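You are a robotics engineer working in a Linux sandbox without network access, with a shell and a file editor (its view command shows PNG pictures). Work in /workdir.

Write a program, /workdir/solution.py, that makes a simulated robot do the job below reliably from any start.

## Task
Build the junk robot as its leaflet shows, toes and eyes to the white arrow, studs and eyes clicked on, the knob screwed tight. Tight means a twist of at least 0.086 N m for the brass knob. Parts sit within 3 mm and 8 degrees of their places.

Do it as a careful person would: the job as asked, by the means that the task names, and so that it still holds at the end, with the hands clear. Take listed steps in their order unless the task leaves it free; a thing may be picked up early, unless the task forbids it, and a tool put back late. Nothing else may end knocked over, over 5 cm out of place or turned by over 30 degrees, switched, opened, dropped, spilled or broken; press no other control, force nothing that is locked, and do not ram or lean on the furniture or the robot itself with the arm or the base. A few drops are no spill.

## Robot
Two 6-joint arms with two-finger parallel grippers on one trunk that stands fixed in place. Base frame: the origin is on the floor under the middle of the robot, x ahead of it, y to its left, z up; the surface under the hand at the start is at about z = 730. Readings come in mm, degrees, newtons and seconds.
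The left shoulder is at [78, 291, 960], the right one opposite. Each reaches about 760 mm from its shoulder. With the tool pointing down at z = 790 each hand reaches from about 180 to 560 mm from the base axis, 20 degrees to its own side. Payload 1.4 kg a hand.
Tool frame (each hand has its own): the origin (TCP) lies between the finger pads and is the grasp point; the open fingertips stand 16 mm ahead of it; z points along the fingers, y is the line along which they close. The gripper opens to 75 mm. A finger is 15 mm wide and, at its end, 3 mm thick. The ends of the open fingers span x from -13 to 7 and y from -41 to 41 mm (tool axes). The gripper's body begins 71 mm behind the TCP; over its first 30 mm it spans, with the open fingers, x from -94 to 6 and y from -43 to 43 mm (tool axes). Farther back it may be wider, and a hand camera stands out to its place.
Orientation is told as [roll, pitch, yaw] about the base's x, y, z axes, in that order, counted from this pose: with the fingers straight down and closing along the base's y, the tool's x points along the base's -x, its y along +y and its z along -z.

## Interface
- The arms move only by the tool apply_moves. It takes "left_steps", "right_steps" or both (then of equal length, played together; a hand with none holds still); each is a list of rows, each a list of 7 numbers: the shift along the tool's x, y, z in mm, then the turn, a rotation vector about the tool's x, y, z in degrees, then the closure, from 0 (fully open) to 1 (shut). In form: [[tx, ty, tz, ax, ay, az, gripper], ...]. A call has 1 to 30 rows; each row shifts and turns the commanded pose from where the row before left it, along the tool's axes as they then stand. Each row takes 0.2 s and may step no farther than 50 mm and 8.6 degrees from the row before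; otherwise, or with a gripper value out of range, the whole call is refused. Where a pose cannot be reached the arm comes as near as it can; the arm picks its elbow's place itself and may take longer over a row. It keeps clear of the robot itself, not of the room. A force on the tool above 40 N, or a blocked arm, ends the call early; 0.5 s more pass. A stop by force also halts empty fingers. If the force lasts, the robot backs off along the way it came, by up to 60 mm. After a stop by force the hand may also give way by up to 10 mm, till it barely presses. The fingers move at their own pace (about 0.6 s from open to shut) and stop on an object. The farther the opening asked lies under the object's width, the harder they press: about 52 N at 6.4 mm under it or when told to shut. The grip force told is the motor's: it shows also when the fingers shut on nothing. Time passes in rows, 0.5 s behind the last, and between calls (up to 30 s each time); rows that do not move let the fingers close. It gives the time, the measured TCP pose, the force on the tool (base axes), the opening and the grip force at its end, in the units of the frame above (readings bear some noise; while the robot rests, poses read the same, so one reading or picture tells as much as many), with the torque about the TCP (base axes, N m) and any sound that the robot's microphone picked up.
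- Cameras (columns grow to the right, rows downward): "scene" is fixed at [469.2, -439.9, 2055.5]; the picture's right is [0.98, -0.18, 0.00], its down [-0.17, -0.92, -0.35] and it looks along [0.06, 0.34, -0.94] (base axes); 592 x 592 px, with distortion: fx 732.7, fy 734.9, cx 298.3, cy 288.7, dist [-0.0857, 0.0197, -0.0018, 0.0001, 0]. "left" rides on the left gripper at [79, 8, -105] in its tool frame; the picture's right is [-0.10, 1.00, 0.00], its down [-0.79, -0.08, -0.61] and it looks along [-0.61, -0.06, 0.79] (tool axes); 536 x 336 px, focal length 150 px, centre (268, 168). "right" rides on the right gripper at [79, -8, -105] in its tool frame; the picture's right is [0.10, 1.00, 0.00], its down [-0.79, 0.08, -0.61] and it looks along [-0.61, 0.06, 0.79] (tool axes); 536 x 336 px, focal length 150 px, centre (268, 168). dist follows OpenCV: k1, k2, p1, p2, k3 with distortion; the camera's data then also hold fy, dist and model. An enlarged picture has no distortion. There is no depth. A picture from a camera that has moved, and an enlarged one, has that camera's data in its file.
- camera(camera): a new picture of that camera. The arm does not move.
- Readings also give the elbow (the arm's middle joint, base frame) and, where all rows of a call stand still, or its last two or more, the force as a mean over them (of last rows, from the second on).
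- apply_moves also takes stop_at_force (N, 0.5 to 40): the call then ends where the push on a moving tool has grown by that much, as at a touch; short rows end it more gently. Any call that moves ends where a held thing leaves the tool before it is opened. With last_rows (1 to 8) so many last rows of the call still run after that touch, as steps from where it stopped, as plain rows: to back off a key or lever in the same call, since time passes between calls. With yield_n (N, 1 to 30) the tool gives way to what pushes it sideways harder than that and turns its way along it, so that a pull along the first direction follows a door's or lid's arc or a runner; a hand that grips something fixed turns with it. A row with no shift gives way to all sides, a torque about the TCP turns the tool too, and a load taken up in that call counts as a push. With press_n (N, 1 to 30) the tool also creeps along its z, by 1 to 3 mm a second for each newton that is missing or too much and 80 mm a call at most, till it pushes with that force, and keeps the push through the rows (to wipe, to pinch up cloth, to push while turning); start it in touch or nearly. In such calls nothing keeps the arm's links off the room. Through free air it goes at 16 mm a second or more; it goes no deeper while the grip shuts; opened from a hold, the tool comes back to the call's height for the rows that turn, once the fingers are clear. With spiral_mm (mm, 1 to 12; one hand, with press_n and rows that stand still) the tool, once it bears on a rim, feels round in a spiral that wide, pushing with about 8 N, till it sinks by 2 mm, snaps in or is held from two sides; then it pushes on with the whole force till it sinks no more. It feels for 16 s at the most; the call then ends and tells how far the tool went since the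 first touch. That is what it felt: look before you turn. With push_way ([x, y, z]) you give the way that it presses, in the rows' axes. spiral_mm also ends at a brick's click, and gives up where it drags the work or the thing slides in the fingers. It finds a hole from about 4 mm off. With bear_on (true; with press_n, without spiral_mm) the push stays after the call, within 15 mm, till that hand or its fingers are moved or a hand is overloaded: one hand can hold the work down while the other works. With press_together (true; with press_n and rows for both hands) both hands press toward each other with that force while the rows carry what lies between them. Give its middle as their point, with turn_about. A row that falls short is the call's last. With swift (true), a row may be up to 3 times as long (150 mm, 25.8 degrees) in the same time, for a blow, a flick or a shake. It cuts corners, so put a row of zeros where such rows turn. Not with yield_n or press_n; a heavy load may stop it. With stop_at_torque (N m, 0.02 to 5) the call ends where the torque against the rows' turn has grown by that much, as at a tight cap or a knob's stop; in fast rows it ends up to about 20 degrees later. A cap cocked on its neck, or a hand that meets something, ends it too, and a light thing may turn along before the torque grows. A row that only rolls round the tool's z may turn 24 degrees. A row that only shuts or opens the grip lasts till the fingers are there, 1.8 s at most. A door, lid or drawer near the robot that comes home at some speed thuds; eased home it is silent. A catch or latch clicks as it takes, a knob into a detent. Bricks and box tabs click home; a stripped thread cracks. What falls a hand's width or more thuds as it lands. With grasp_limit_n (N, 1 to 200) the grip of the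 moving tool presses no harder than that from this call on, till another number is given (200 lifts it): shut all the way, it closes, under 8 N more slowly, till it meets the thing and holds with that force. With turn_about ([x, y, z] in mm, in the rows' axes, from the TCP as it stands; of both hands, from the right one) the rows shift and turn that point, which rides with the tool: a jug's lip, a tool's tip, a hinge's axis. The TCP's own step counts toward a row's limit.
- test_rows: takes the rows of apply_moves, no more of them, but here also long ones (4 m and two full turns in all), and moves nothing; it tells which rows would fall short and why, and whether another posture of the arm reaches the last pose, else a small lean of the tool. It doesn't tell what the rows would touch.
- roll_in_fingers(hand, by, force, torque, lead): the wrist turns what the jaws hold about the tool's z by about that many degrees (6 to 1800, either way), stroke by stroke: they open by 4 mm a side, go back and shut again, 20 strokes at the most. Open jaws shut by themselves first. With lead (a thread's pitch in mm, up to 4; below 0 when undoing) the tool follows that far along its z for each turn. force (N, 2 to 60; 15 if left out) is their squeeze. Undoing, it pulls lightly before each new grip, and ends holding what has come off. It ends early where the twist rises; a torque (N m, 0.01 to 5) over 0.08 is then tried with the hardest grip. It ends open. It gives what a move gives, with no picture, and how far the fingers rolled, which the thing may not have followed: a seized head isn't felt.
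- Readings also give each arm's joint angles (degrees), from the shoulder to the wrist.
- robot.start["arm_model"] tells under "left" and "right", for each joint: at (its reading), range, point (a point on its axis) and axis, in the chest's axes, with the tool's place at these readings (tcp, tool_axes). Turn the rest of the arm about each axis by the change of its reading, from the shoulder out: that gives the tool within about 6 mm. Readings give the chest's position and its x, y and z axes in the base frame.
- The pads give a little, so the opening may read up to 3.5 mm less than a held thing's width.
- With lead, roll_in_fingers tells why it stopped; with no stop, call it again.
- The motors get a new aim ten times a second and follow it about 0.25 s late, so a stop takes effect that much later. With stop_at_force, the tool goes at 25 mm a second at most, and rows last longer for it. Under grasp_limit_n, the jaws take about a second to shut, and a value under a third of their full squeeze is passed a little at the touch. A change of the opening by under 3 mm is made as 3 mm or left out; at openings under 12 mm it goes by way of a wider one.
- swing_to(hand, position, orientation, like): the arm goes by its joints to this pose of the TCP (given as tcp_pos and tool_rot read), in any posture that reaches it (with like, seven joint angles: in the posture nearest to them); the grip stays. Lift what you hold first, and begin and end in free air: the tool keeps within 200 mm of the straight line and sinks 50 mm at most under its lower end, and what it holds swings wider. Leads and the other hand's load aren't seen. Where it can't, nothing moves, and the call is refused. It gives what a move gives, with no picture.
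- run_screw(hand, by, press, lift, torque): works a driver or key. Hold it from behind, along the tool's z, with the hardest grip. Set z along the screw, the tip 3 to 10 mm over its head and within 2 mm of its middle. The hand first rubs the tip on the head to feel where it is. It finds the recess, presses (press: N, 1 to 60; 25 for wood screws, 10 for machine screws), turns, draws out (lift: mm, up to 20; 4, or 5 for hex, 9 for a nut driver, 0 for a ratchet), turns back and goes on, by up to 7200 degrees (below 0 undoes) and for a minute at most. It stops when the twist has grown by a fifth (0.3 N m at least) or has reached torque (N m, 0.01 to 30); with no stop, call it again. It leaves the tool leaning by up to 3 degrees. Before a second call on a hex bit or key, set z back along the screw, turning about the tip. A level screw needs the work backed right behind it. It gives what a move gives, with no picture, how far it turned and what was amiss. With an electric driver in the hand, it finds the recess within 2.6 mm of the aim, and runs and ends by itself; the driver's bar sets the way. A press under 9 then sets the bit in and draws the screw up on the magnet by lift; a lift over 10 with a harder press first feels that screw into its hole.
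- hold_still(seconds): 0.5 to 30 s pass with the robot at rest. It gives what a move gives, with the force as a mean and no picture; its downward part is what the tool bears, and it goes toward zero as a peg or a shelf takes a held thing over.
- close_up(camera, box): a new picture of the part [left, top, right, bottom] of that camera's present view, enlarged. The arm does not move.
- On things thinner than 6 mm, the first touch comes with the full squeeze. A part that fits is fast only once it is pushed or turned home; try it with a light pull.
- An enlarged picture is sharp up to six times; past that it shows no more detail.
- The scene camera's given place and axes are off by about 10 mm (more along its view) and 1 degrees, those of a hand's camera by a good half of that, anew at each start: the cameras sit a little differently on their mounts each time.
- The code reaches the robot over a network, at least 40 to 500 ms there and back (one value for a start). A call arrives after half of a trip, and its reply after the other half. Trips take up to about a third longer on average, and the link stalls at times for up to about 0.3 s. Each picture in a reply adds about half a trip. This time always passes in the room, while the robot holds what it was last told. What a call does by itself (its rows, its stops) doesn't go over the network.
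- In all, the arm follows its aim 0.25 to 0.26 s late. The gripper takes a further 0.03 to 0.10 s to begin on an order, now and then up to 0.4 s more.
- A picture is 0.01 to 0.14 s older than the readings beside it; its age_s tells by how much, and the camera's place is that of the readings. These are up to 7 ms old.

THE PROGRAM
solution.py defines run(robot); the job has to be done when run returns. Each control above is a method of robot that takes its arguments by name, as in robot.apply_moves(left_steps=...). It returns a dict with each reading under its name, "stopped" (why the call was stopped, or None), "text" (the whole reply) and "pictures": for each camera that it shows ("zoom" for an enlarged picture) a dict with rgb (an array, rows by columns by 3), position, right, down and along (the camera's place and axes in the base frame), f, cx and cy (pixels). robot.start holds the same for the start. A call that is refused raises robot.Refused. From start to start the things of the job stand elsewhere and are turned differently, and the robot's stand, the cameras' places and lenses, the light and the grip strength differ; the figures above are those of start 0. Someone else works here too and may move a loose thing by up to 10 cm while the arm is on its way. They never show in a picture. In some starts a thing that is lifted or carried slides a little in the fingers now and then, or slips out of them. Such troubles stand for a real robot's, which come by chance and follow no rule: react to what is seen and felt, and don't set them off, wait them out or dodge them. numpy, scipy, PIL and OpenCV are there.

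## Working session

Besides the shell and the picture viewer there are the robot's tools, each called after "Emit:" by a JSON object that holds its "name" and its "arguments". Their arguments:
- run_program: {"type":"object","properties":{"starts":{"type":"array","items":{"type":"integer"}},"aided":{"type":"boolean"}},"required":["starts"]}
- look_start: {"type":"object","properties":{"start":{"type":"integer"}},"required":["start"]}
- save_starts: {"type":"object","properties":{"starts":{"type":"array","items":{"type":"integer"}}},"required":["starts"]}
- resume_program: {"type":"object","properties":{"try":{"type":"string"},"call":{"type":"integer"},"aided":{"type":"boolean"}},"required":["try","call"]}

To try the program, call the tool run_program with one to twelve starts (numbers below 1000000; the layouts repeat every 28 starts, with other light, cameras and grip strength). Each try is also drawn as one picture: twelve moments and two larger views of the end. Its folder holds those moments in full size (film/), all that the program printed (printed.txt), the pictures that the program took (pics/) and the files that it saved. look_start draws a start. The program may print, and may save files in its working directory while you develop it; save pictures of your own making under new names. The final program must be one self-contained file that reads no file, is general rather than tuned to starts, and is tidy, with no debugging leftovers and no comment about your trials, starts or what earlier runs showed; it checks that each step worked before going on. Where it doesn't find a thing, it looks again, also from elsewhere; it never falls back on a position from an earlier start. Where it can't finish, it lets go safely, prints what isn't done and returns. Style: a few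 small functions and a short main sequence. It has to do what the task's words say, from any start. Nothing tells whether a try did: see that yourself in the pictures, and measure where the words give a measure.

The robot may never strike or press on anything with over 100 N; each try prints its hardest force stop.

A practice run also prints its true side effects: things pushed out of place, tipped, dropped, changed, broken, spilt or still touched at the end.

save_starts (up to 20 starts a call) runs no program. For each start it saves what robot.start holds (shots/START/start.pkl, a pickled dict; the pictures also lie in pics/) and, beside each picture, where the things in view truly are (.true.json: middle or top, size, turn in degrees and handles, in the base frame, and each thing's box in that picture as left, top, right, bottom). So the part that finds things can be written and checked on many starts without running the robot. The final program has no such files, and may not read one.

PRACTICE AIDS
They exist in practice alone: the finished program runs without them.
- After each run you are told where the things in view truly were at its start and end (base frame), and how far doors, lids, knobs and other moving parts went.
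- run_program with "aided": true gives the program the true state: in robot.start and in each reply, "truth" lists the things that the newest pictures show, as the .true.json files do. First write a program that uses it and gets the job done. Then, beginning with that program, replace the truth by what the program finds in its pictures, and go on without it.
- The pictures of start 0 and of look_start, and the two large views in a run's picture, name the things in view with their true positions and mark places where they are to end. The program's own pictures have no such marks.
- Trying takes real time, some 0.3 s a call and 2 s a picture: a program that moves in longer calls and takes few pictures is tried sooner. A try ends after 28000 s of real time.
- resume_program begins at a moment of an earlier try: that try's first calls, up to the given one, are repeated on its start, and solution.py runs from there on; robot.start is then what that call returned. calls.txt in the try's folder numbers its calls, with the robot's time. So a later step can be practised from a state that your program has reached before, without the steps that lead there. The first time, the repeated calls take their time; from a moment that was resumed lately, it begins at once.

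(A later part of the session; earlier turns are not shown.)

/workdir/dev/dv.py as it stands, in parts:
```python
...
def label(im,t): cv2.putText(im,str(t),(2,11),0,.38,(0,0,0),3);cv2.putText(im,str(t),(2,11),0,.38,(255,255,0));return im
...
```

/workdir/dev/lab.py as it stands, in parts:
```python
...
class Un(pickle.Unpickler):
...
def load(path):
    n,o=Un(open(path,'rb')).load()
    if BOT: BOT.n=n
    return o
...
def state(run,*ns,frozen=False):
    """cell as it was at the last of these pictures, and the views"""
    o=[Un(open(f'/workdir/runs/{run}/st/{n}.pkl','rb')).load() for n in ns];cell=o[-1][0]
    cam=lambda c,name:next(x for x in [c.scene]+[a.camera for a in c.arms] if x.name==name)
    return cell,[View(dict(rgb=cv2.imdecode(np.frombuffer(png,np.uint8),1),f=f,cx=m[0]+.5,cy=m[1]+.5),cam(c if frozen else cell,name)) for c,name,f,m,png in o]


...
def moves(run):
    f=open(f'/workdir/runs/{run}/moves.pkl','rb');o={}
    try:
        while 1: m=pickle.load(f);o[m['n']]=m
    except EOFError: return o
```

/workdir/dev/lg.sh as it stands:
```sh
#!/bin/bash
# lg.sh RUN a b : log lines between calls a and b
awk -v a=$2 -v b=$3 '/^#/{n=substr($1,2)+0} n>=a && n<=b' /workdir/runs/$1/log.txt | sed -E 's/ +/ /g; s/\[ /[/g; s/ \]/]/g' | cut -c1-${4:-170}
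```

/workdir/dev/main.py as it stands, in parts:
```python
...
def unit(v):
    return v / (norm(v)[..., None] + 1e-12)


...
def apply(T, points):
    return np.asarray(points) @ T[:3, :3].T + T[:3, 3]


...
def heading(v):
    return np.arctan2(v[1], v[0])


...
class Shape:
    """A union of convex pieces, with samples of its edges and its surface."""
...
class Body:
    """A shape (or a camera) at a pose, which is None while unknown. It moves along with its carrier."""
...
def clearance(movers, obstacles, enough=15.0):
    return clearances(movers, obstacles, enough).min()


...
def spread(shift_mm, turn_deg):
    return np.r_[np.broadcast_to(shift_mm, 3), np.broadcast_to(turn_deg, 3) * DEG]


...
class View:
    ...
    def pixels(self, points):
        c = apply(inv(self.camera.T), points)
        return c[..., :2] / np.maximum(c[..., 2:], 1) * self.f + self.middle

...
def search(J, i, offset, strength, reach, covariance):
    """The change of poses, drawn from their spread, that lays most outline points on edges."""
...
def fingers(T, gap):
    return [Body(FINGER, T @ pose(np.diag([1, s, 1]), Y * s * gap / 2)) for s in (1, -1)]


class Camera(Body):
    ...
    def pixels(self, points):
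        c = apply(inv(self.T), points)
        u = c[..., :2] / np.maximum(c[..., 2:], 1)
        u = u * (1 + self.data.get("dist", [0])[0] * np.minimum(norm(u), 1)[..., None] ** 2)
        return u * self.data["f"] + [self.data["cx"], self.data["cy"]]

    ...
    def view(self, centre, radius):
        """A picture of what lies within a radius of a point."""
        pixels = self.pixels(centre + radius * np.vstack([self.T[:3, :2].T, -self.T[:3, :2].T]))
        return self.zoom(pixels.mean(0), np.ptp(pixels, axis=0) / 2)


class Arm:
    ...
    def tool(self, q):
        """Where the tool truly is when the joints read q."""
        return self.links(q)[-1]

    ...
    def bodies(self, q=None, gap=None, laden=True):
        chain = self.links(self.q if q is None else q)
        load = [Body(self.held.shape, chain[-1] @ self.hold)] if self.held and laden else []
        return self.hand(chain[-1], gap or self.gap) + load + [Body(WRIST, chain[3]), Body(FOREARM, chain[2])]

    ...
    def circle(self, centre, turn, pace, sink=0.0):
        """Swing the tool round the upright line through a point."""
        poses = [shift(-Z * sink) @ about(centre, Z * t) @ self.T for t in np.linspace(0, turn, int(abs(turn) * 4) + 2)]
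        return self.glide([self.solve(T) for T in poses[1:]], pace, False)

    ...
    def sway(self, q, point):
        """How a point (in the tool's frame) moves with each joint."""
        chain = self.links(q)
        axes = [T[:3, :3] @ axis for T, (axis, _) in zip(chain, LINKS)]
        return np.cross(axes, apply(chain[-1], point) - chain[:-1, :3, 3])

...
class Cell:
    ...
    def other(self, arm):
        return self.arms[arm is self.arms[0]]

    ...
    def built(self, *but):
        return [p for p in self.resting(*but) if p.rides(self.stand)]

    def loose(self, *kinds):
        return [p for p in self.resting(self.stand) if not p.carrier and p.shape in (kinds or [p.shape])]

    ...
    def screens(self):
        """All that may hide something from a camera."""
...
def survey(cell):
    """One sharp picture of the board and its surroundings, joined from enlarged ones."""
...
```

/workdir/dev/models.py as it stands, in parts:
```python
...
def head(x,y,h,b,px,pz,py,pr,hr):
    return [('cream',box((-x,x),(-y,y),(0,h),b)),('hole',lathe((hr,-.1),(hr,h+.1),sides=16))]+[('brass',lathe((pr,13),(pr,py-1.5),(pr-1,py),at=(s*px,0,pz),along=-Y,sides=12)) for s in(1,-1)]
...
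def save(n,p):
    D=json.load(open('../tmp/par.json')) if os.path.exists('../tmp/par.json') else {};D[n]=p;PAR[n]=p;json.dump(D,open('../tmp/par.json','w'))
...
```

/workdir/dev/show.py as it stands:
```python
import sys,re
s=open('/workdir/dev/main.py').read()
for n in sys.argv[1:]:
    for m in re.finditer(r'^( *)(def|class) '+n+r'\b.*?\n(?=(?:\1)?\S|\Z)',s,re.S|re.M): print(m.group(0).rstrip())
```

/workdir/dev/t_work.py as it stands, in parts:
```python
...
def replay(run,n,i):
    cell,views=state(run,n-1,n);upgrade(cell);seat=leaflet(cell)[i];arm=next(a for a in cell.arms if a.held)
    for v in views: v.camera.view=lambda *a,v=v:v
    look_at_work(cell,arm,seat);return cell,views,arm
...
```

```bash
cd /workdir/dev; cat > eyelog.py <<'E'
import re,sys,glob
for f in sorted(sum([glob.glob(f'../runs/{r}_start*/log.txt') for r in sys.argv[1].split(',')],[])):
    on=False;row=[]
    for l in open(f):
        if '==== seat' in l:
            if row: print(f.split('/')[2][:3],f.split('/')[2][9:],' '.join(row))
            row=[];on=l.strip().endswith('eye')
        if not on: continue
        n=l.split()[0]
        if m:=re.search(r'work ([\d.]+) \[(.*?)\] \[(.*?)\]',l):
            a=[float(x) for x in m[2].split()];t=sum(float(x)**2 for x in m[3].split())**.5
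            if a[2]<3: row.append(f'{a[2]:.1f}/{t:.0f}')
        elif 'take' in l: row.append(n+l.split()[3][0]+l.split()[5][:3])
        elif 'heard' in l: row.append(l.split()[-1].upper())
        elif 'pinch' in l: row.append('P'+l.split()[-1])
        elif '!!' in l: row.append('!')
E
python3 eyelog.py 029,030,033
```

```text
029 0 #1141l22. SNAP P45.5
029 0 #1194r0.0 #1219l22. SNAP P45.6
029 1 #3314l45. ! #3348l45. ! #3386l22. ! SNAP P45.4
029 1 #3475r-18 #3495l-18 #3517l-18 #3536l-18 #3567l-18 #3600l-18 ! #3652blea ! #3671dlea #3698dlea #3715dlea #3732dlea #3750dlea #3768dlea #3786dlea #3810dlea #3828away #3839dlea #3857dlea #3875dlea #3893dlea #3911dlea #3928dlea #3947dlea #3967dlea #3986away #3997dlea #4016dlea #4034dlea #4054dlea #4073dlea #4090dlea #4109dlea #4129dlea #4153away #4180l-18 ! #4234l-18 #4253l-18 #4286l-18 #4318l-18 ! #4344l-18 #4376l-18 #4396l-18 #4419l-18 ! !
029 2 #1558l-22 SNAP P45.3
029 2 #1615l37. THUD THUD P42.0 ! ! ! ! ! ! ! ! !
029 3 #1711l22. SNAP P45.1
029 3 #1771l-22 SNAP P45.1
029 4 #1900r82. ! #1953r75. ! #1999r90. ! #2024r90. ! #2063r82. SNAP P45.1
029 4 #2187l165 ! #2210l165 ! #2234l165 ! #2260l165 ! #2280l165 ! #2298l165 ! #2318l165 ! #2336l165 ! !
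029 5 #2240l22. SNAP P45.6
029 5 #2291l-18 #2323l-18 #2356l-18 #2376r-18 #2398r-18 #2416r-18 #2446l-18 #2481l-18 #2512away #2527l-18 #2559l-18 #2577l-18 #2610l-18 #2641l-18 #2660l-18 #2677l-18 #2709l-18 #2727away #2742l-18 #2767l-18 #2800l-18 #2831l-18 #2853l-18 #2885l-18 #2919l-18 #2946hof #2957l-18 #2991away #3006l-18 #3038l-18 #3069l-18 #3100l-18 #3119l-18 #3151l-18 #3171l-18 #3204l-18 #3238away #3253l-18 #3287l-18 #3306r-18 #3328r-18 #3357l-18 #3393l-18 #3425l-18 #3458l-18 #3475away #3490l-18 #3522l-18 #3553l-18 #3584l-18 #3608r-18 #3643r-18 #3674l-18 #3709l-18 #3730away #3746l-18 #3780l-18 #3801l-18 #3832l-18 #3850l-18 #3881l-18 #3898l-18 #3929l-18 #3961away #3991l-18 #4022l-18 #4044l-18 #4075l-18 #4106l-18 #4137l-18 #4170l-18 #4202l-18 #4223away !
029 8 #3710r30. SNAP P45.5
029 8 #3784r45. #3801hof ! ! ! ! SNAP P45.8
030 14 #1086l30. -5.1/5 SNAP P45.0
030 14 #1136l37. -2.3/3 -5.4/4 SNAP P45.3
030 15 #996r30. -4.7/2 SNAP P45.0
030 15 ! THUD ! THUD ! ! ! ! ! ! !
030 17 #2232l37. ! #2259l45. ! #2301r-15 #2343l172 #2388l-15 #2424l157 #2470r82. #2510l30. ! #2544l30. ! #2576l30. ! #2610l30. -3.4/1 -3.7/1 -3.7/2 -4.2/2 -4.4/2 SNAP P45.1
030 17 #2680blea #2703blea #2721dlea #2738dlea #2756dlea #2774blea ! ! ! ! ! ! ! ! !
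030 18 #1190l22. 0.3/1 0.4/5 -0.9/5 ! #1303l30. -5.5/1 SNAP P45.2
030 18 #1350l52. -5.3/1 SNAP P45.1
030 20 #1125l22. -1.7/2 -3.6/5 -3.3/5 THUD THUD P41.9 ! ! ! ! ! !
030 20 #1636l45. -1.8/4 -4.9/5 SNAP P45.1
030 21 #1030l37. 0.0/1 -2.3/2 -5.1/4 SNAP P45.1
030 21 #1100l172 #1148r165 #1192r157 #1239l90. -3.5/5 -4.3/5 SNAP P45.1
030 23 #1489r45. -5.2/4 SNAP P45.5
030 23 #1554r52. ! #1582r45. -5.3/1 THUD P41.8 ! ! #1791klea #1811dlea #1828klea #1846klea #1864dlea #1887dlea #1905blea #1926blea #1947away #1961blea ! ! ! ! !
033 118 #1091l45. -2.2/3 -5.2/1 SNAP P44.9
033 118 #1154r-15 #1211l-16 #1246l-15 #1284l82. #1324l45. -2.6/5 -4.6/5 SNAP P45.2
033 124 #1925l45. -3.4/5 -5.3/6 SNAP P45.2
033 124 #1983l172 #2038r-15 #2081r-15 #2128l-37 #2151l45. -6.3/2 SNAP P45.1
033 129 #1089l37. -1.6/2 -5.0/4 SNAP P45.2
033 129 #1141r45. ! #1179r45. #1200l30. -2.1/2 -4.6/5 SNAP P45.2
033 135 #1061r30. -2.9/5 -4.1/7 -4.9/9 THUD P41.9 ! #1183r30. -2.7/5 -3.6/7 -5.1/5 THUD THUD P42.1 ! ! ! !
033 135 ! #1645r45. ! #1673r45. -4.8/5 SNAP P45.1
033 24 #1221r37. 0.3/15 ! #1334r52. -1.6/3 -1.4/1 -1.4/5 ! #1419r-45 ! #1456r0.0 #1479r-45 ! #1517l0.0 #1540l0.0 #1560l0.0 #1584l0.0 #1603klea #1626klea #1647r0.0 #1667blea #1691away #1701blea !
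033 24 #1732r52. ! #1758r52. -0.4/5 -2.5/4 -2.2/4 -6.0/2 THUD P41.7 ! #1919r82. ! #1952r75. ! #1960hof #1980l0.0 #2003l0.0 #2027l0.0 #2051blea #2071klea ! #2092klea #2110dlea #2133dlea #2155dlea ! ! ! !
033 25 #1071r45. -1.5/1 -1.5/1 -2.1/4 -4.7/7 THUD P41.9 ! ! ! ! ! !
033 25 #1581r45. 0.3/3 -2.3/3 -2.9/3 -2.6/4 1.8/0 -1.0/0 -1.3/1 0.1/1 -0.1/1 1.1/1 1.1/1 0.7/1 0.6/1 ! #1726r-37 1.7/1 0.0/3 -2.1/10 -2.7/8 -1.8/2 -2.8/6 -3.1/6 1.7/5 -1.8/3 -3.2/4 -3.6/8 1.1/1 -2.6/1 -3.6/7 -4.2/5 SNAP P45.2
033 26 #1363l37. -4.1/4 -5.6/1 SNAP P45.2
033 26 #1415l45. -5.5/4 SNAP P45.2
```

```bash
cd /workdir/dev; for s in 135 24 118 129; do grep -B1 -E "heard: thud" ../runs/033_start$s/log.txt | grep -A1 work | cut -c1-120; done; bash lg.sh 033_start118 1120 1140 | grep work; bash lg.sh 033_start129 1110 1130 | grep work; cat src/6_arm.py | sed -n 60,290p
```

```text
#1101   work 0.49 [ 0.5  -0.77 -4.91] [-0.74 -1.88 -8.64] [0.1 2.5 0. ]
#1103 SOUND heard: thud
--
#1225   work 0.42 [ 0.7  -0.15 -5.13] [-0.23 -1.09 -4.93] [-0.3 -0.6  0.9]
#1227 SOUND heard: thud
#1854   work 0.36 [ 0.24  1.22 -5.98] [ 1.15  2.11 -0.37] [ 0.9  0.1 -0.6]
#1856 SOUND heard: thud
#1122 work 0.57 [-0.6 0.24 15.31] [0.31 -0.05 1.13] [0.9 0.1 0.3]
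#1130 work 0.56 [-0.33 0.51 15.41] [0.22 -0.03 1.08] [-0.3 -0.6 -0.1]
#1133 work 0.43 [-0.85 0.54 -2.2] [-0.98 0.14 -2.43] [-0.2 0.8 0.2]
#1136 work 0.46 [-0.5 0.85 -5.2] [-0.06 0.01 -1.36] [-0.2 -0.3 -0.6]
#1117 work 0.4 [-1.59 -0.55 14.68] [-2.68 1.81 -2.56] [-1.7 1. -2.]
#1120 work 0.4 [2.53 0.22 12.34] [-0.57 0.39 0.19] [-0.4 -0.5 -0.8]
#1123 work 0.39 [-0.58 0.26 -1.63] [-0.34 0.23 2.16] [1.2 -2.1 0.1]
#1126 work 0.39 [-0.29 -0.04 -4.98] [-0.39 0.29 4.47] [-0.4 -0.8 -0.9]
        self.size, self.gain = np.array(self.data["rgb"].shape[1::-1]), np.ones(3, np.float32)

    def pixels(self, points):
        c = apply(inv(self.T), points)
        u = c[..., :2] / np.maximum(c[..., 2:], 1)
        u = u * (1 + self.data.get("dist", [0])[0] * np.minimum(norm(u), 1)[..., None] ** 2)
        return u * self.data["f"] + [self.data["cx"], self.data["cy"]]

    def zoom(self, middle, half):
        half = self.size * np.clip(np.max(half / self.size), 1 / 12, 1 / 2)
        middle = np.clip(middle, half, self.size - half)
        corners = [int(round(v)) for v in (*(middle - half), *(middle + half))]
        return View(self.robot.close_up(camera=self.name, box=corners)["pictures"]["zoom"], self)

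    def view(self, centre, radius):
        """A picture of what lies within a radius of a point."""
        pixels = self.pixels(centre + radius * np.vstack([self.T[:3, :2].T, -self.T[:3, :2].T]))
        return self.zoom(pixels.mean(0), np.ptp(pixels, axis=0) / 2)


class Arm:
    """One arm: its readings, what it was told, and how its true pose differs from the one read."""

    def __init__(self, robot, side, crew):
        self.robot, self.side, self.crew, self.sign = robot, side, crew, 1 if side == "left" else -1
        self.shoulder, self.camera = np.array([60.0, 300 * self.sign, 960]), Camera(robot, side)
        self.errors, self.bias, self.sightings = np.zeros(21), np.zeros(6), []
        self.lead, self.breakaway = np.array([-FRICTION, FRICTION]), np.array([BREAKAWAY, BREAKAWAY])
        self.held, self.opening, self.clicks = None, 75.0, 0
        self.trunk, self.berth, self.mishaps, self.astray = Body(TRUNK, np.eye(4)), 18, [], False
        self.mount = inv(shift(self.shoulder) @ self.pose_read(robot.start)) @ self.camera.T
        self.read(robot.start)
        self.told, self.aim = self.q, frames(self.q)[-1]

    def pose_read(self, reply):
        R = Rotation.from_euler("xyz", reply[self.side + "_tool_rot"], degrees=True).as_matrix() @ DOWN
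        return pose(R, reply[self.side + "_tcp_pos"] - self.shoulder)

    def read(self, reply):
        self.q, self.gap = joints(self.pose_read(reply)), reply[self.side + "_finger_gap"]
        self.force = np.array(reply[self.side + "_contact_force"])
        self.refresh()

    def refresh(self):
        self.camera.T = self.tool(self.q) @ self.mount

    @property
    def T(self):
        return self.camera.T @ inv(self.mount)

    @property
    def hold(self):
        """The pose of the held part in the tool's frame."""
        return self.mount @ self.held.local

    def believe_camera(self):
        """Take the camera's fitted pose as true for the postures near this one."""
        self.bias = self.bias + (self.solve(self.T) - self.q).clip(-0.1, 0.1)

    def links(self, q, errors=None):
        e = self.errors if errors is None else errors
        q = q + e[3:9] + (self.bias if errors is None else 0)
        chain = shift(self.shoulder + e[:3]) @ frames(q + e[9:15] * levers(q))
        chain[-1] = chain[-1] @ pose(rot(e[18:]), e[15:18])
        return chain

    def tool(self, q):
        """Where the tool truly is when the joints read q."""
        return self.links(q)[-1]

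    def solve(self, T):
        """What the joints read when the tool truly is at T."""
        e = self.errors
        q = joints(shift(-self.shoulder - e[:3]) @ T @ inv(pose(rot(e[18:]), e[15:18])))
        return q - e[9:15] * levers(q) - e[3:9] - self.bias

    def strain(self, T):
        """How unwelcome the posture for a tool pose is: near the joints' limits, or near one in which a step failed."""
        q = self.solve(T)
        spare, luck = leeway(q), sum(np.exp(-(norm(q - mishap) / 0.5) ** 2) for mishap in self.mishaps)
        cost = np.exp(-abs(spare) / (6 * DEG)) + 0.15 * q[..., 4] ** 2 + 0.045 * q[..., 5] ** 2 + 0.7 * luck
        return np.where(spare < 0, np.inf, cost)

    def hand(self, T, gap):
        return fingers(T, gap) + [Body(HAND, T), Body(STALK, T), Body(LENS, T @ self.mount)]

    def bodies(self, q=None, gap=None, laden=True):
        chain = self.links(self.q if q is None else q)
        load = [Body(self.held.shape, chain[-1] @ self.hold)] if self.held and laden else []
        return self.hand(chain[-1], gap or self.gap) + load + [Body(WRIST, chain[3]), Body(FOREARM, chain[2])]

    def whole(self, q=None, laden=True):
        """All of the arm, with the berth that the other arm has to give it."""
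        upper = Body(UPPER_ARM, self.links(self.q if q is None else q)[1])
        return [Body(b.shape, b.T, self.berth) for b in self.bodies(q, laden=laden) + [upper]]

    def call(self, control, **arguments):
        try:
            reply = getattr(self.robot, control)(**arguments)
        except self.robot.Refused as refusal:
            raise Trouble(refusal) from None
        for arm in self.crew:
            arm.read(reply)
        self.clicks += any(sound in str(reply.get("heard")) for sound in ("snap", "click"))
        return reply

    def resync(self):
        """Make the commanded pose known again: it becomes the pose read."""
        self.told, self.aim = self.q, frames(self.q)[-1]
        turn = Rotation.from_matrix(self.aim[:3, :3] @ DOWN).as_euler("xyz", degrees=True)
        with suppress(Trouble):
            self.call("swing_to", hand=self.side, position=(self.aim[:3, 3] + self.shoulder).tolist(), orientation=turn.tolist())

    def row(self, q):
        """The row that takes the commanded pose to a posture. Rows count to two decimals only."""
        step = inv(self.aim) @ frames(q)[-1]
        row = np.r_[step[:3, 3], rotvec(step[:3, :3]) / DEG].round(2)
        self.told, self.aim = q, rigid(self.aim @ pose(rot(row[3:] * DEG), row[:3]))
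        return [*row.tolist(), 1 - self.opening / 75]

    def play(self, commands, **options):
        """Send joint commands, one a row."""
        path = [self.told]
        for q in commands:
            x = twist(frames(path[-1])[-1], frames(q)[-1])
            path += list(np.linspace(path[-1], q, int(max(norm(x[:3]) / 47, norm(x[3:]) / DEG / 8.2)) + 2)[1:])
        for first in range(1, len(path), 30):
            reply = self.call("apply_moves", **{self.side + "_steps": [self.row(q) for q in path[first:first + 30]]}, **options)
            if reply["stopped"] or "short by" in reply["text"]:
                self.trunk.berth += 4 * ("robot's body" in reply["text"])
                for arm in self.crew:
                    arm.berth += 4 * ("other arm" in reply["text"])
                self.astray = True
                self.resync()
                raise Trouble(reply["stopped"]) if reply["stopped"] else Blocked(f"the {self.side} arm falls short")
        return reply

    def glide(self, way, pace=30.0, free=True):
        """Go through joint waypoints at pace mm a row, leading each joint by its friction."""
        if leeway(np.array(way)).min() < min(leeway(self.q), 0) - 5 * DEG:
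            raise Blocked(f"the {self.side} arm would pass its limits")
        path = [self.q]
        for q in np.clip(way, LOWEST - 3 * DEG, HIGHEST + 3 * DEG):
            d = abs(q - path[-1])
            lengths = [twist(frames(a)[-1], frames(a + (q - path[-1]) / 20)[-1]) for a in np.linspace(path[-1], q, 4)]
            rows = max(max(norm(t[:3]), norm(t[3:]) * 300) for t in lengths) * 20 / pace
            path += list(np.linspace(path[-1], q, int(max(rows, d.max() * 150 / pace)) + 2)[1:])
        path, sense, turned = np.array(path), np.zeros(6), self.q
        commands = []
        for n in range(1, len(path)):
            ahead = np.where(abs(path[n] - turned) > 0.1 * DEG, np.sign(path[n] - turned), 0)
            sense, turned = np.where(ahead, ahead, sense), np.where(ahead, path[n], turned)
            lead = self.lead.mean(0) + sense * np.ptp(self.lead, axis=0) / 2
            if n == 1 or abs(lead - (commands[-1] - path[n - 1])).max() > DEG:
                commands.append(path[n - 1] + (self.lead.mean(0) + lead) / 2)
            commands.append(path[n] + lead)
        reply = self.play(commands + [commands[-1]] * 2 + [path[-1] + self.lead.mean(0)])
        if abs(path[-1] - self.q).max() > (5 if free else 14) * DEG:
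            self.play([self.q] * 2)
            raise Trouble(f"the {self.side} arm has met something")
        if free:
            miss = np.clip(path[-1] - self.q, -0.6 * DEG, 0.6 * DEG)
            self.lead += 0.5 * miss * [sense < 0, sense > 0]
            self.lead = np.clip(self.lead * [[-1], [1]], 0.1 * FRICTION, 2.2 * FRICTION) * [[-1], [1]]
        return reply

    def go(self, T, pace, free=True):
        """Take the tool to a pose by the straight way."""
        x = twist(self.T, T)
        count = int(max(norm(x[:3]), norm(x[3:]) * 150) / 15) + 1
        return self.glide([self.solve(twisted(self.T, x * (n + 1) / count)) for n in range(count)], pace, free)

    def circle(self, centre, turn, pace, sink=0.0):
        """Swing the tool round the upright line through a point."""
        poses = [shift(-Z * sink) @ about(centre, Z * t) @ self.T for t in np.linspace(0, turn, int(abs(turn) * 4) + 2)]
        return self.glide([self.solve(T) for T in poses[1:]], pace, False)

    def nudge(self, change):
        """Turn joints by a fraction of a degree, each with a short pulse past its friction."""
        before, side, sense = self.q, (change > 0).astype(int), np.sign(change)
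        rest = before + self.lead.mean(0)
        self.play([rest + sense * self.breakaway[side, range(6)] + 2 * np.clip(change, -0.8 * DEG, 0.8 * DEG), rest + change])
        self.breakaway[side, range(6)] += np.clip(1.2 * sense * (change - (self.q - before)), -0.4 * DEG, 0.3 * DEG)
        self.breakaway = np.clip(self.breakaway, 0.4 * BREAKAWAY, 1.7 * BREAKAWAY)

    def sway(self, q, point):
        """How a point (in the tool's frame) moves with each joint."""
        chain = self.links(q)
        axes = [T[:3, :3] @ axis for T, (axis, _) in zip(chain, LINKS)]
        return np.cross(axes, apply(chain[-1], point) - chain[:-1, :3, 3])

    def stroke(self, q, point, way):
        """The one joint that moves a point most nearly that way: its turn for a mm, and the way it truly goes."""
        sway = self.sway(q, point)
        n = np.argmax(abs(sway @ way) / (norm(sway) + 25))
        sense = np.sign(sway[n] @ way)
        return np.eye(6)[n] * sense / norm(sway[n]), unit(sway[n]) * sense

    def trim(self, goal, points, axis, across, along):
        """Nudge the tool until points (in the tool's frame) are where the goal has them, within the two tolerances."""
        W = ((EYE - np.outer(axis, axis)) / across + np.outer(axis, axis) / along) / np.sqrt(len(points))
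        wrist, misses = [3, 4, 5][:1 + len(points)], []
        for n in range(14):
            miss = ((apply(goal, points) - apply(self.T, points)) @ W).ravel()
            misses.append(norm(miss))
            if misses[-1] < 1 or n > np.argmin(misses) + 5 or leeway(self.q) < -2.5 * DEG:
                break
            J, choices = np.hstack([self.sway(self.q, point) @ W for point in points]), []
            for used, price in ((wrist, 0), (wrist + [0], 0.3), (wrist + [1], 0.6), (wrist + [2], 0.6)):
                change = np.zeros(6)
                change[used] = np.linalg.solve(J[used] @ J[used].T + 200 * np.eye(len(used)), J[used] @ miss)
                choices.append((norm(change @ J - miss) ** 2 + 800 * change @ change + price, change))
            change = min(choices, key=lambda c: c[0])[1]
            self.nudge(change * (norm(J) * abs(change) > 0.4) / max(1, abs(change).max() / (1.5 * DEG)))
        log("  trim" if misses[-1] < 1 else "  trim failed", n, np.linalg.solve(W, miss[:3]))

    def push(self, force, point, wiggle=0.0):
        """Press with a force at a point (in the tool's frame), circling with another across it; then ease off."""
        across = wiggle * unit(np.cross(force, X + Y + Z))
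        held = [force + rot(unit(force) * n * np.pi / 3) @ across * min(0.4 + n / 8, 1) for n in range(14 if wiggle else 2)]
        forces = np.vstack([np.linspace(0, force, int(norm(force) / 2) + 2), held, np.outer([1, 0.7, 0.4, 0.1], force)])
        return self.play(self.q + self.lead.mean(0) + forces @ self.sway(self.q, point).T / STIFFNESS)

    def grip(self, opening, **options):
        self.opening = float(np.clip(opening, 0, 75))
        return self.play([self.told], **options)
```

```bash
cd /workdir/dev; cat > raw.py <<'E'
"""raw.py out cols scale run:n ... : stored pictures without overlay"""
from lab import *
ims=[]
for a in sys.argv[4:]:
    run,ns=a.split(':')
    for n in ns.split(','):
        c,v=state(run if '_' in run else '033_start'+run,int(n));s=float(sys.argv[3])
        ims.append(label(cv2.resize(v[0].rgb,(int(536*s),int(336*s)),interpolation=cv2.INTER_AREA),f'{run} {n} {v[0].camera.name}'))
k=int(sys.argv[2])
while len(ims)%k: ims.append(0*ims[0])
Image.fromarray(np.vstack([np.hstack(ims[i:i+k]) for i in range(0,len(ims),k)])).save(sys.argv[1])
E
python3 raw.py /tmp/a.png 4 0.85 25:1127,1128 135:1100,1101,1224,1225 24:1853,1854 118:1135,1136 129:1125,1126
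```

```text
(no output)
```

View /tmp/a.png

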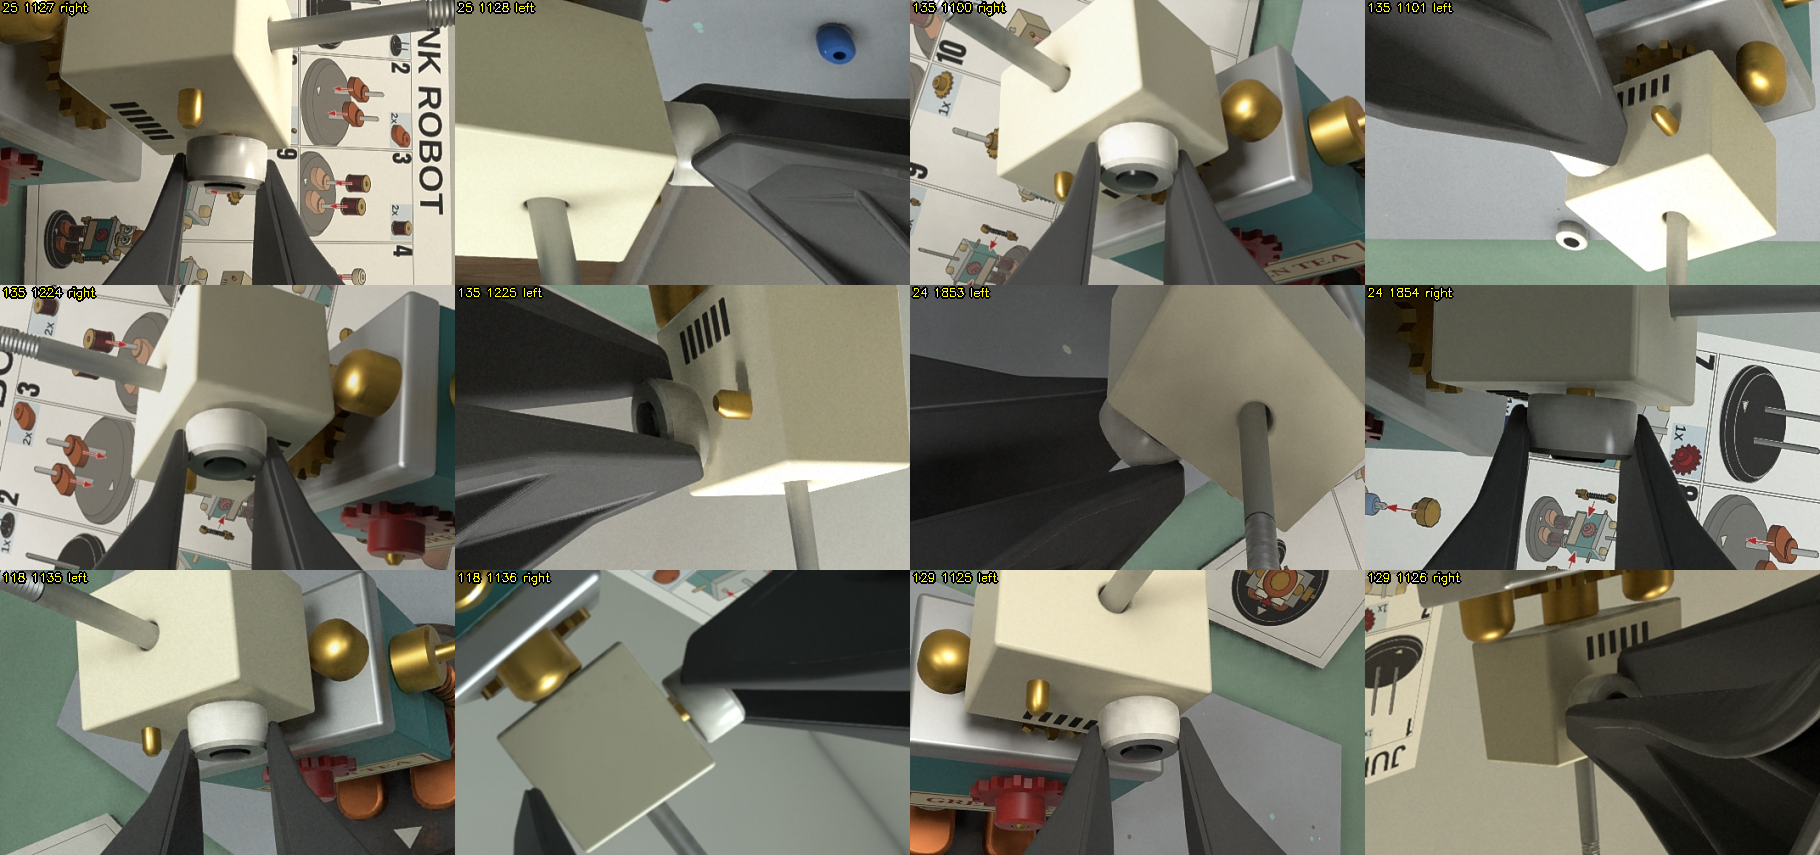

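```bash
cd /workdir/dev; cat t_work.py | head -20; python3 show.py escape margins | head -60; sed -n 1,22p src/6_arm.py
```

```text
"""replay look_at_work on stored pictures"""
from lab import *
import re
out=[];main.log=lambda *a:out.append(a);main.snap=lambda *a:None
def upgrade(cell):
    if len(cell.fixed)==5:
        t=cell.fixed.pop(0)
        for a in cell.arms: a.trunk,a.berth,a.mishaps,a.astray=t,18,[],False
def replay(run,n,i):
    cell,views=state(run,n-1,n);upgrade(cell);seat=leaflet(cell)[i];arm=next(a for a in cell.arms if a.held)
    for v in views: v.camera.view=lambda *a,v=v:v
    look_at_work(cell,arm,seat);return cell,views,arm
if __name__=='__main__':
  for s in sys.argv[1].split(','):
    run=f'029_start{s}';i=None;k=0
    for l in open(f'/workdir/runs/{run}/log.txt'):
        if m:=re.search(r'==== seat (\d+)',l): i=int(m[1])
        if ' mounting ' in l: k=0
        if (m:=re.match(r'#(\d+) +work (\[.*?\]) (\[.*?\])',l)) and i in eval(sys.argv[2]):
            k+=1
def escape(arm, q, obstacles, legs=3):
    """Postures on a way from q out into the open, in a few straight legs."""
    def gaps_at(posture):
        return clearances(arm.bodies(posture), obstacles, OPEN)

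    def want(gaps):
        return OPEN - gaps[:, ~wide].min() + max(8 - gaps[:, wide].min(), 0) / 2

    T, wide, start = arm.tool(q), np.array([b.berth > 15 for b in obstacles]), gaps_at(q)
    back, trials = -T[:3, 2], [(want(start) + 2, [q])]
    along = (T @ arm.hold)[:3, 2] if arm.held else T[:3, 0] * np.sign(T[2, 0])
    aside = unit(np.cross(Z, T[:3, 3] - arm.shoulder))
    ways = [back, Z, back + Z, back * [1, 1, 0.1], along, along + back, back - along, aside, -aside, X, X + Z]
    for way in unit(np.array(ways)) if legs and want(start) > 0 else ():
        path, gaps, least, harm = [q], start, start, 0
        while want(gaps) > 0 and len(path) < 14 and harm + 0.3 * len(path) < min(cost for cost, _ in trials):
            path = path + [arm.solve(shift(way * 10 * len(path)) @ T)]
            if leeway(path[-1]) < min(leeway(q), -DEG):
                break
            gaps = gaps_at(path[-1])
            least = np.minimum(least, gaps)
            harm = 5 * (np.minimum(start, np.where(wide, 2, 6)) - least).max(initial=0)
            trials += [(want(gaps) + 0.3 * len(path) + harm, path)] * int(want(gaps) < want(start))
    path = min(trials, key=lambda t: t[0])[1]
    return path + escape(arm, path[-1], obstacles, legs - 1)[1:] if len(path) > 1 else path
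def margins(arm, q, obstacles):
    """An arm's clearance from things and, apart from that, from the robot itself with its wide berth."""
    gaps, wide = clearances(arm.bodies(q), obstacles, 15).min(0), np.array([b.berth > 15 for b in obstacles])
    return np.array([gaps[~wide].min(), gaps[wide].min()])
# ---------------------------------------------------------------- the arms

LINKS = ((Z, (0, 0, 0)), (Y, (20, 0, 0)), (Y, (0, 0, 264)), (Y, (245, 0, 60)), (Z, (74, 0, 0)), (X, (0, 0, 0)))
FLANGE = pose(rot(Y * np.pi / 2), (166.35, 0, -44.05))
LOWEST = np.array([-135, -80, -54, -80, -81, -111]) * DEG
HIGHEST = np.array([135, 110, 79, 81, 81, 111]) * DEG
FRICTION = np.array([0.45, 1.4, 1.1, 1.0, 0.9, 0.75]) * DEG
STIFFNESS = np.array([75, 78, 80, 13, 13, 13]) * 1000.0
BREAKAWAY = np.array([0.7, 2.6, 2.1, 1.7, 1.3, 1.4]) * DEG


def frames(q):
    """The poses of an arm's links and, last, of its tool, seen from its shoulder."""
    chain = [np.eye(4)]
    for (axis, offset), turn in zip(LINKS, q):
        chain.append(chain[-1] @ pose(rot(axis * turn), offset))
    return chain[1:] + [chain[-1] @ FLANGE]


def joints(T):
    """The joint angles for one tool pose or many, seen from the shoulder; beyond the limits where out of reach."""
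    def turned(a, b, by):
```

```bash
cd /workdir/dev; cat > t_eye.py <<'E'
from t_work import *
np.set_printoptions(precision=1,suppress=True,linewidth=200)
for f in sorted(glob.glob('../runs/03[03]_start*/log.txt')):
    run=f.split('/')[2];i=None;ws=[];M=None
    for l in open(f):
        if m:=re.search(r'==== seat (\d+)',l): i=int(m[1])
        if i not in (14,15): continue
        if m:=re.match(r'#(\d+) +work [\d.]+ \[(.*?)\]',l): ws.append((int(m[1]),float(m[2].split()[2])))
        if 'pinch' in l and ws:
            ok=float(l.split()[-1])>44;n1=ws[-1][0];n0=[n for n,z in ws if z>4][-1];ws=[]
            M=M or moves(run);P=[]
            for n in (n0,n1):
                cell,views,arm=replay(run,n,i);w=cell.other(arm)
                fit(views[1:],[cell.head,cell.tin],{w.camera:spread(1,.001)},cell.screens(),(6,3))
                P.append((inv(w.camera.T)@cell.head.T))
            d=inv(P[0])@P[1];S=cell.seats[i].at() if hasattr(cell,'seats') else 0;H=cell.head.T
            tip=lambda q:apply(inv(H),apply(arm.tool(q),12*Z))
            a,b=M[n1+1],M.get(n1+2);way=b['cmd']
            F=np.linalg.lstsq(arm.sway(a['q0'],12*Z),(a['told']-a['q0']-a['lead'].mean(0))*STIFFNESS,rcond=None)[0]@H[:3,:3]
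            print(run[:3],run[9:],n1,'ok  ' if ok else 'FELL','head moved',apply(d,23*Z)-23*Z,round(heading(d[:,0])/DEG),'F',F,'tip at opening',tip(a['q1'])-tip(a['q0']),'out',unit(tip(b['q1'])-tip(b['q0'])),'clear',round(clearance(fingers(arm.T,36),[Body(Shape(("any",HEAD.pieces[0].corners)),H)]),1),round(clearance(arm.bodies(gap=36,laden=False),cell.built()),1))
E
timeout 570 python3 t_eye.py
```

```text
030 14 1123 ok   head moved [-1.3  1.6 -0.1] -3 F [ 1.7  0.3 -0.4] tip at opening [ 0.1 -0.3  0.2] out [-0.2 -0.9  0.4] clear 2.1 2.4
030 14 1188 ok   head moved [-0.5  0.7  0. ] -1 F [0.1 0.2 0. ] tip at opening [ 0.1 -0.4  0.1] out [-0.4 -0.8  0.4] clear 2.9 1.9
030 15 1033 ok   head moved [ 0.4  0.1 -0.2] 1 F [ 1.3 -0.6  0.3] tip at opening [0.1 0.1 0.1] out [ 0.3 -0.9  0.1] clear 3.5 3.5
030 17 2661 ok   head moved [ 0.7  1.4 -0. ] -3 F [ 0.3  0.4 -0. ] tip at opening [ 0.2 -0.   0.2] out [-0.4 -0.9  0.4] clear 3.8 4.0
030 18 1336 ok   head moved [ 0.1  0.3 -0.1] 2 F [-0.2  0.1  0. ] tip at opening [ 0.  -0.3  0.2] out [-0.4 -0.9  0.3] clear 3.4 3.4
030 18 1383 ok   head moved [-0.1  0.1  0.1] 0 F [-0.7 -0.2  0.2] tip at opening [-0.2 -0.3  0. ] out [-0.7 -0.6  0.4] clear 2.8 2.6
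030 20 1173 FELL head moved [ 1.   3.2 -0.1] -1 F [ 0.9  0.7 -0.2] tip at opening [-0.7 -0.1  0.6] out [-0.1 -0.9  0.5] clear 6.3 6.5
030 20 1681 ok   head moved [-0.8  0.1 -0.2] -1 F [ 0.1  0.3 -0. ] tip at opening [0.2 0.1 0.3] out [-0.8 -0.   0.6] clear 3.1 2.0
030 21 1086 ok   head moved [ 0.1 -0.2 -0. ] -1 F [ 0.4  0.6 -0.1] tip at opening [0.2 0.2 0.1] out [-0.2 -1.   0. ] clear 3.4 3.2
030 21 1291 ok   head moved [-0.2  0.4 -0. ] -2 F [ 0.3  0.3 -0.1] tip at opening [0. 0. 0.] out [-0.8 -0.1  0.6] clear 3.7 3.6
030 23 1533 ok   head moved [ 0.4  0.4 -1.1] 0 F [-0.8  0.1  0. ] tip at opening [-0.1 -0.   0.3] out [ 0.7 -0.7  0.1] clear 3.7 2.7
030 23 1629 FELL head moved [ 0.1  1.1 -0.5] -1 F [ 0.  -0.2  0.1] tip at opening [-0.1 -0.1  0.1] out [ 0.6 -0.5 -0.6] clear 2.2 3.7
033 118 1136 ok   head moved [ 0.7 -0.2  0.4] -1 F [0.8 0.5 0. ] tip at opening [0.  0.  0.1] out [ 0.4 -0.7  0.5] clear 3.9 3.1
033 118 1363 ok   head moved [ 1.1  0.8 -0.5] 1 F [0.4 0.4 0. ] tip at opening [0.  0.  0.1] out [ 0.6 -0.8  0.2] clear 3.9 3.9
033 124 1967 ok   head moved [ 0.4  0.9 -0.7] 3 F [-0.   0.   0.1] tip at opening [-0.   0.2  0.1] out [ 0.6 -0.7  0.3] clear 3.5 3.2
033 124 2181 ok   head moved [ 0.1  1.1 -1.1] -1 F [ 0.7 -1.1  0.2] tip at opening [-0.2  0.1  0.3] out [ 0.6 -0.6  0.5] clear 3.2 2.7
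033 129 1126 ok   head moved [-2.1  0.6 -1.4] -2 F [ 0.1  0.4 -0. ] tip at opening [ 0.2 -0.2  0.2] out [-0.2 -0.9  0.4] clear 2.5 3.5
033 129 1244 ok   head moved [-1.   0.6 -0.1] -3 F [ 0.   0.1 -0. ] tip at opening [ 0.3 -0.3  0.1] out [-0.3 -0.9  0.3] clear 4.0 3.8
033 135 1101 FELL head moved [ 0.6  3.  -0.2] 5 F [-1.5  0.5  0.1] tip at opening [ 0.1  0.3 -0. ] out [ 0.3 -0.9  0.2] clear 2.1 1.7
033 135 1225 FELL head moved [ 1.9  1.7 -0.2] 5 F [ 0.4 -0.4  0.3] tip at opening [0.1 0.  0. ] out [ 0.5 -0.9 -0. ] clear 3.8 2.6
033 135 1712 ok   head moved [ 0.5  0.3 -0.7] 4 F [ 0.5 -0.3 -0. ] tip at opening [-0.3  0.2  0.5] out [-0.1 -1.  -0.2] clear 3.6 3.0
033 24 1854 FELL head moved [-0.5  1.9  0.2] 17 F [-0.4 -0.1 -0.4] tip at opening [ 0.3 -1.   1.1] out [-0.3 -0.9  0.1] clear -1.4 -0.7
033 25 1128 FELL head moved [-1.5  3.5  0.5] -5 F [ 0.5  0.2 -0.1] tip at opening [-0.1  0.1 -0. ] out [-0.6 -0.8 -0.2] clear 3.1 3.4
033 25 1872 ok   head moved [-0.8  0.2  3.8] -3 F [ 0.   0.2 -0.1] tip at opening [ 0.1 -0.3  0. ] out [-0.4 -0.9  0.3] clear 4.3 3.9
033 26 1399 ok   head moved [ 0.6 -0.3 -0.5] 3 F [-2.5 -0.4  0.2] tip at opening [0.1 0.  0.3] out [-0.3 -0.8  0.5] clear 2.5 2.1
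033 26 1457 ok   head moved [-0.   1.4  0. ] -1 F [ 0.  -0.3  0.1] tip at opening [ 0.3 -0.2  0.4] out [-0.5 -0.7  0.5] clear 2.5 2.6
```

```bash
cd /workdir/dev; ls ../runs/033_start25/film | tail -4; cat > lastsurvey.py <<'E'
"""lastsurvey.py run:n ... : the last survey before call n, with believed parts"""
from lab import *
ims=[]
def load_survey(run,n):
    ns=[]
    while 1:
        f=f'../runs/{run}/st/{n}.pkl'
        if os.path.exists(f) and Un(open(f,'rb')).load()[1]=='scene': ns.insert(0,n)
        elif len(ns)>4: break
        else: ns=[]
        n-=1
    cell,views=state(run,*ns);cell.scene.zoom=lambda *a:views.pop(0);return cell,survey(cell),ns[-1]
if __name__=='__main__':
  for a in sys.argv[1:]:
    run,n=a.split(':');run=run if '_' in run else '033_start'+run;cell,view,n=load_survey(run,int(n));im=view.rgb.copy()
    for p in cell.loose(): cv2.circle(im,tuple(view.pixels(p.centre).astype(int)),45,(255,0,0) if p.sure else (255,255,0),3)
    ys,xs=np.nonzero(im.sum(2));im=im[ys.min():ys.max(),xs.min():xs.max()]
    ims.append(label(cv2.resize(im,(800,800),interpolation=cv2.INTER_AREA),f'{run} {n}'))
  Image.fromarray(np.hstack(ims)).save('/tmp/a.png')
E
python3 lastsurvey.py 25:1209 135:1307
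```

```text
08_2490s.png
09_3239s.png
10_3594s.png
11_4125s.png
```

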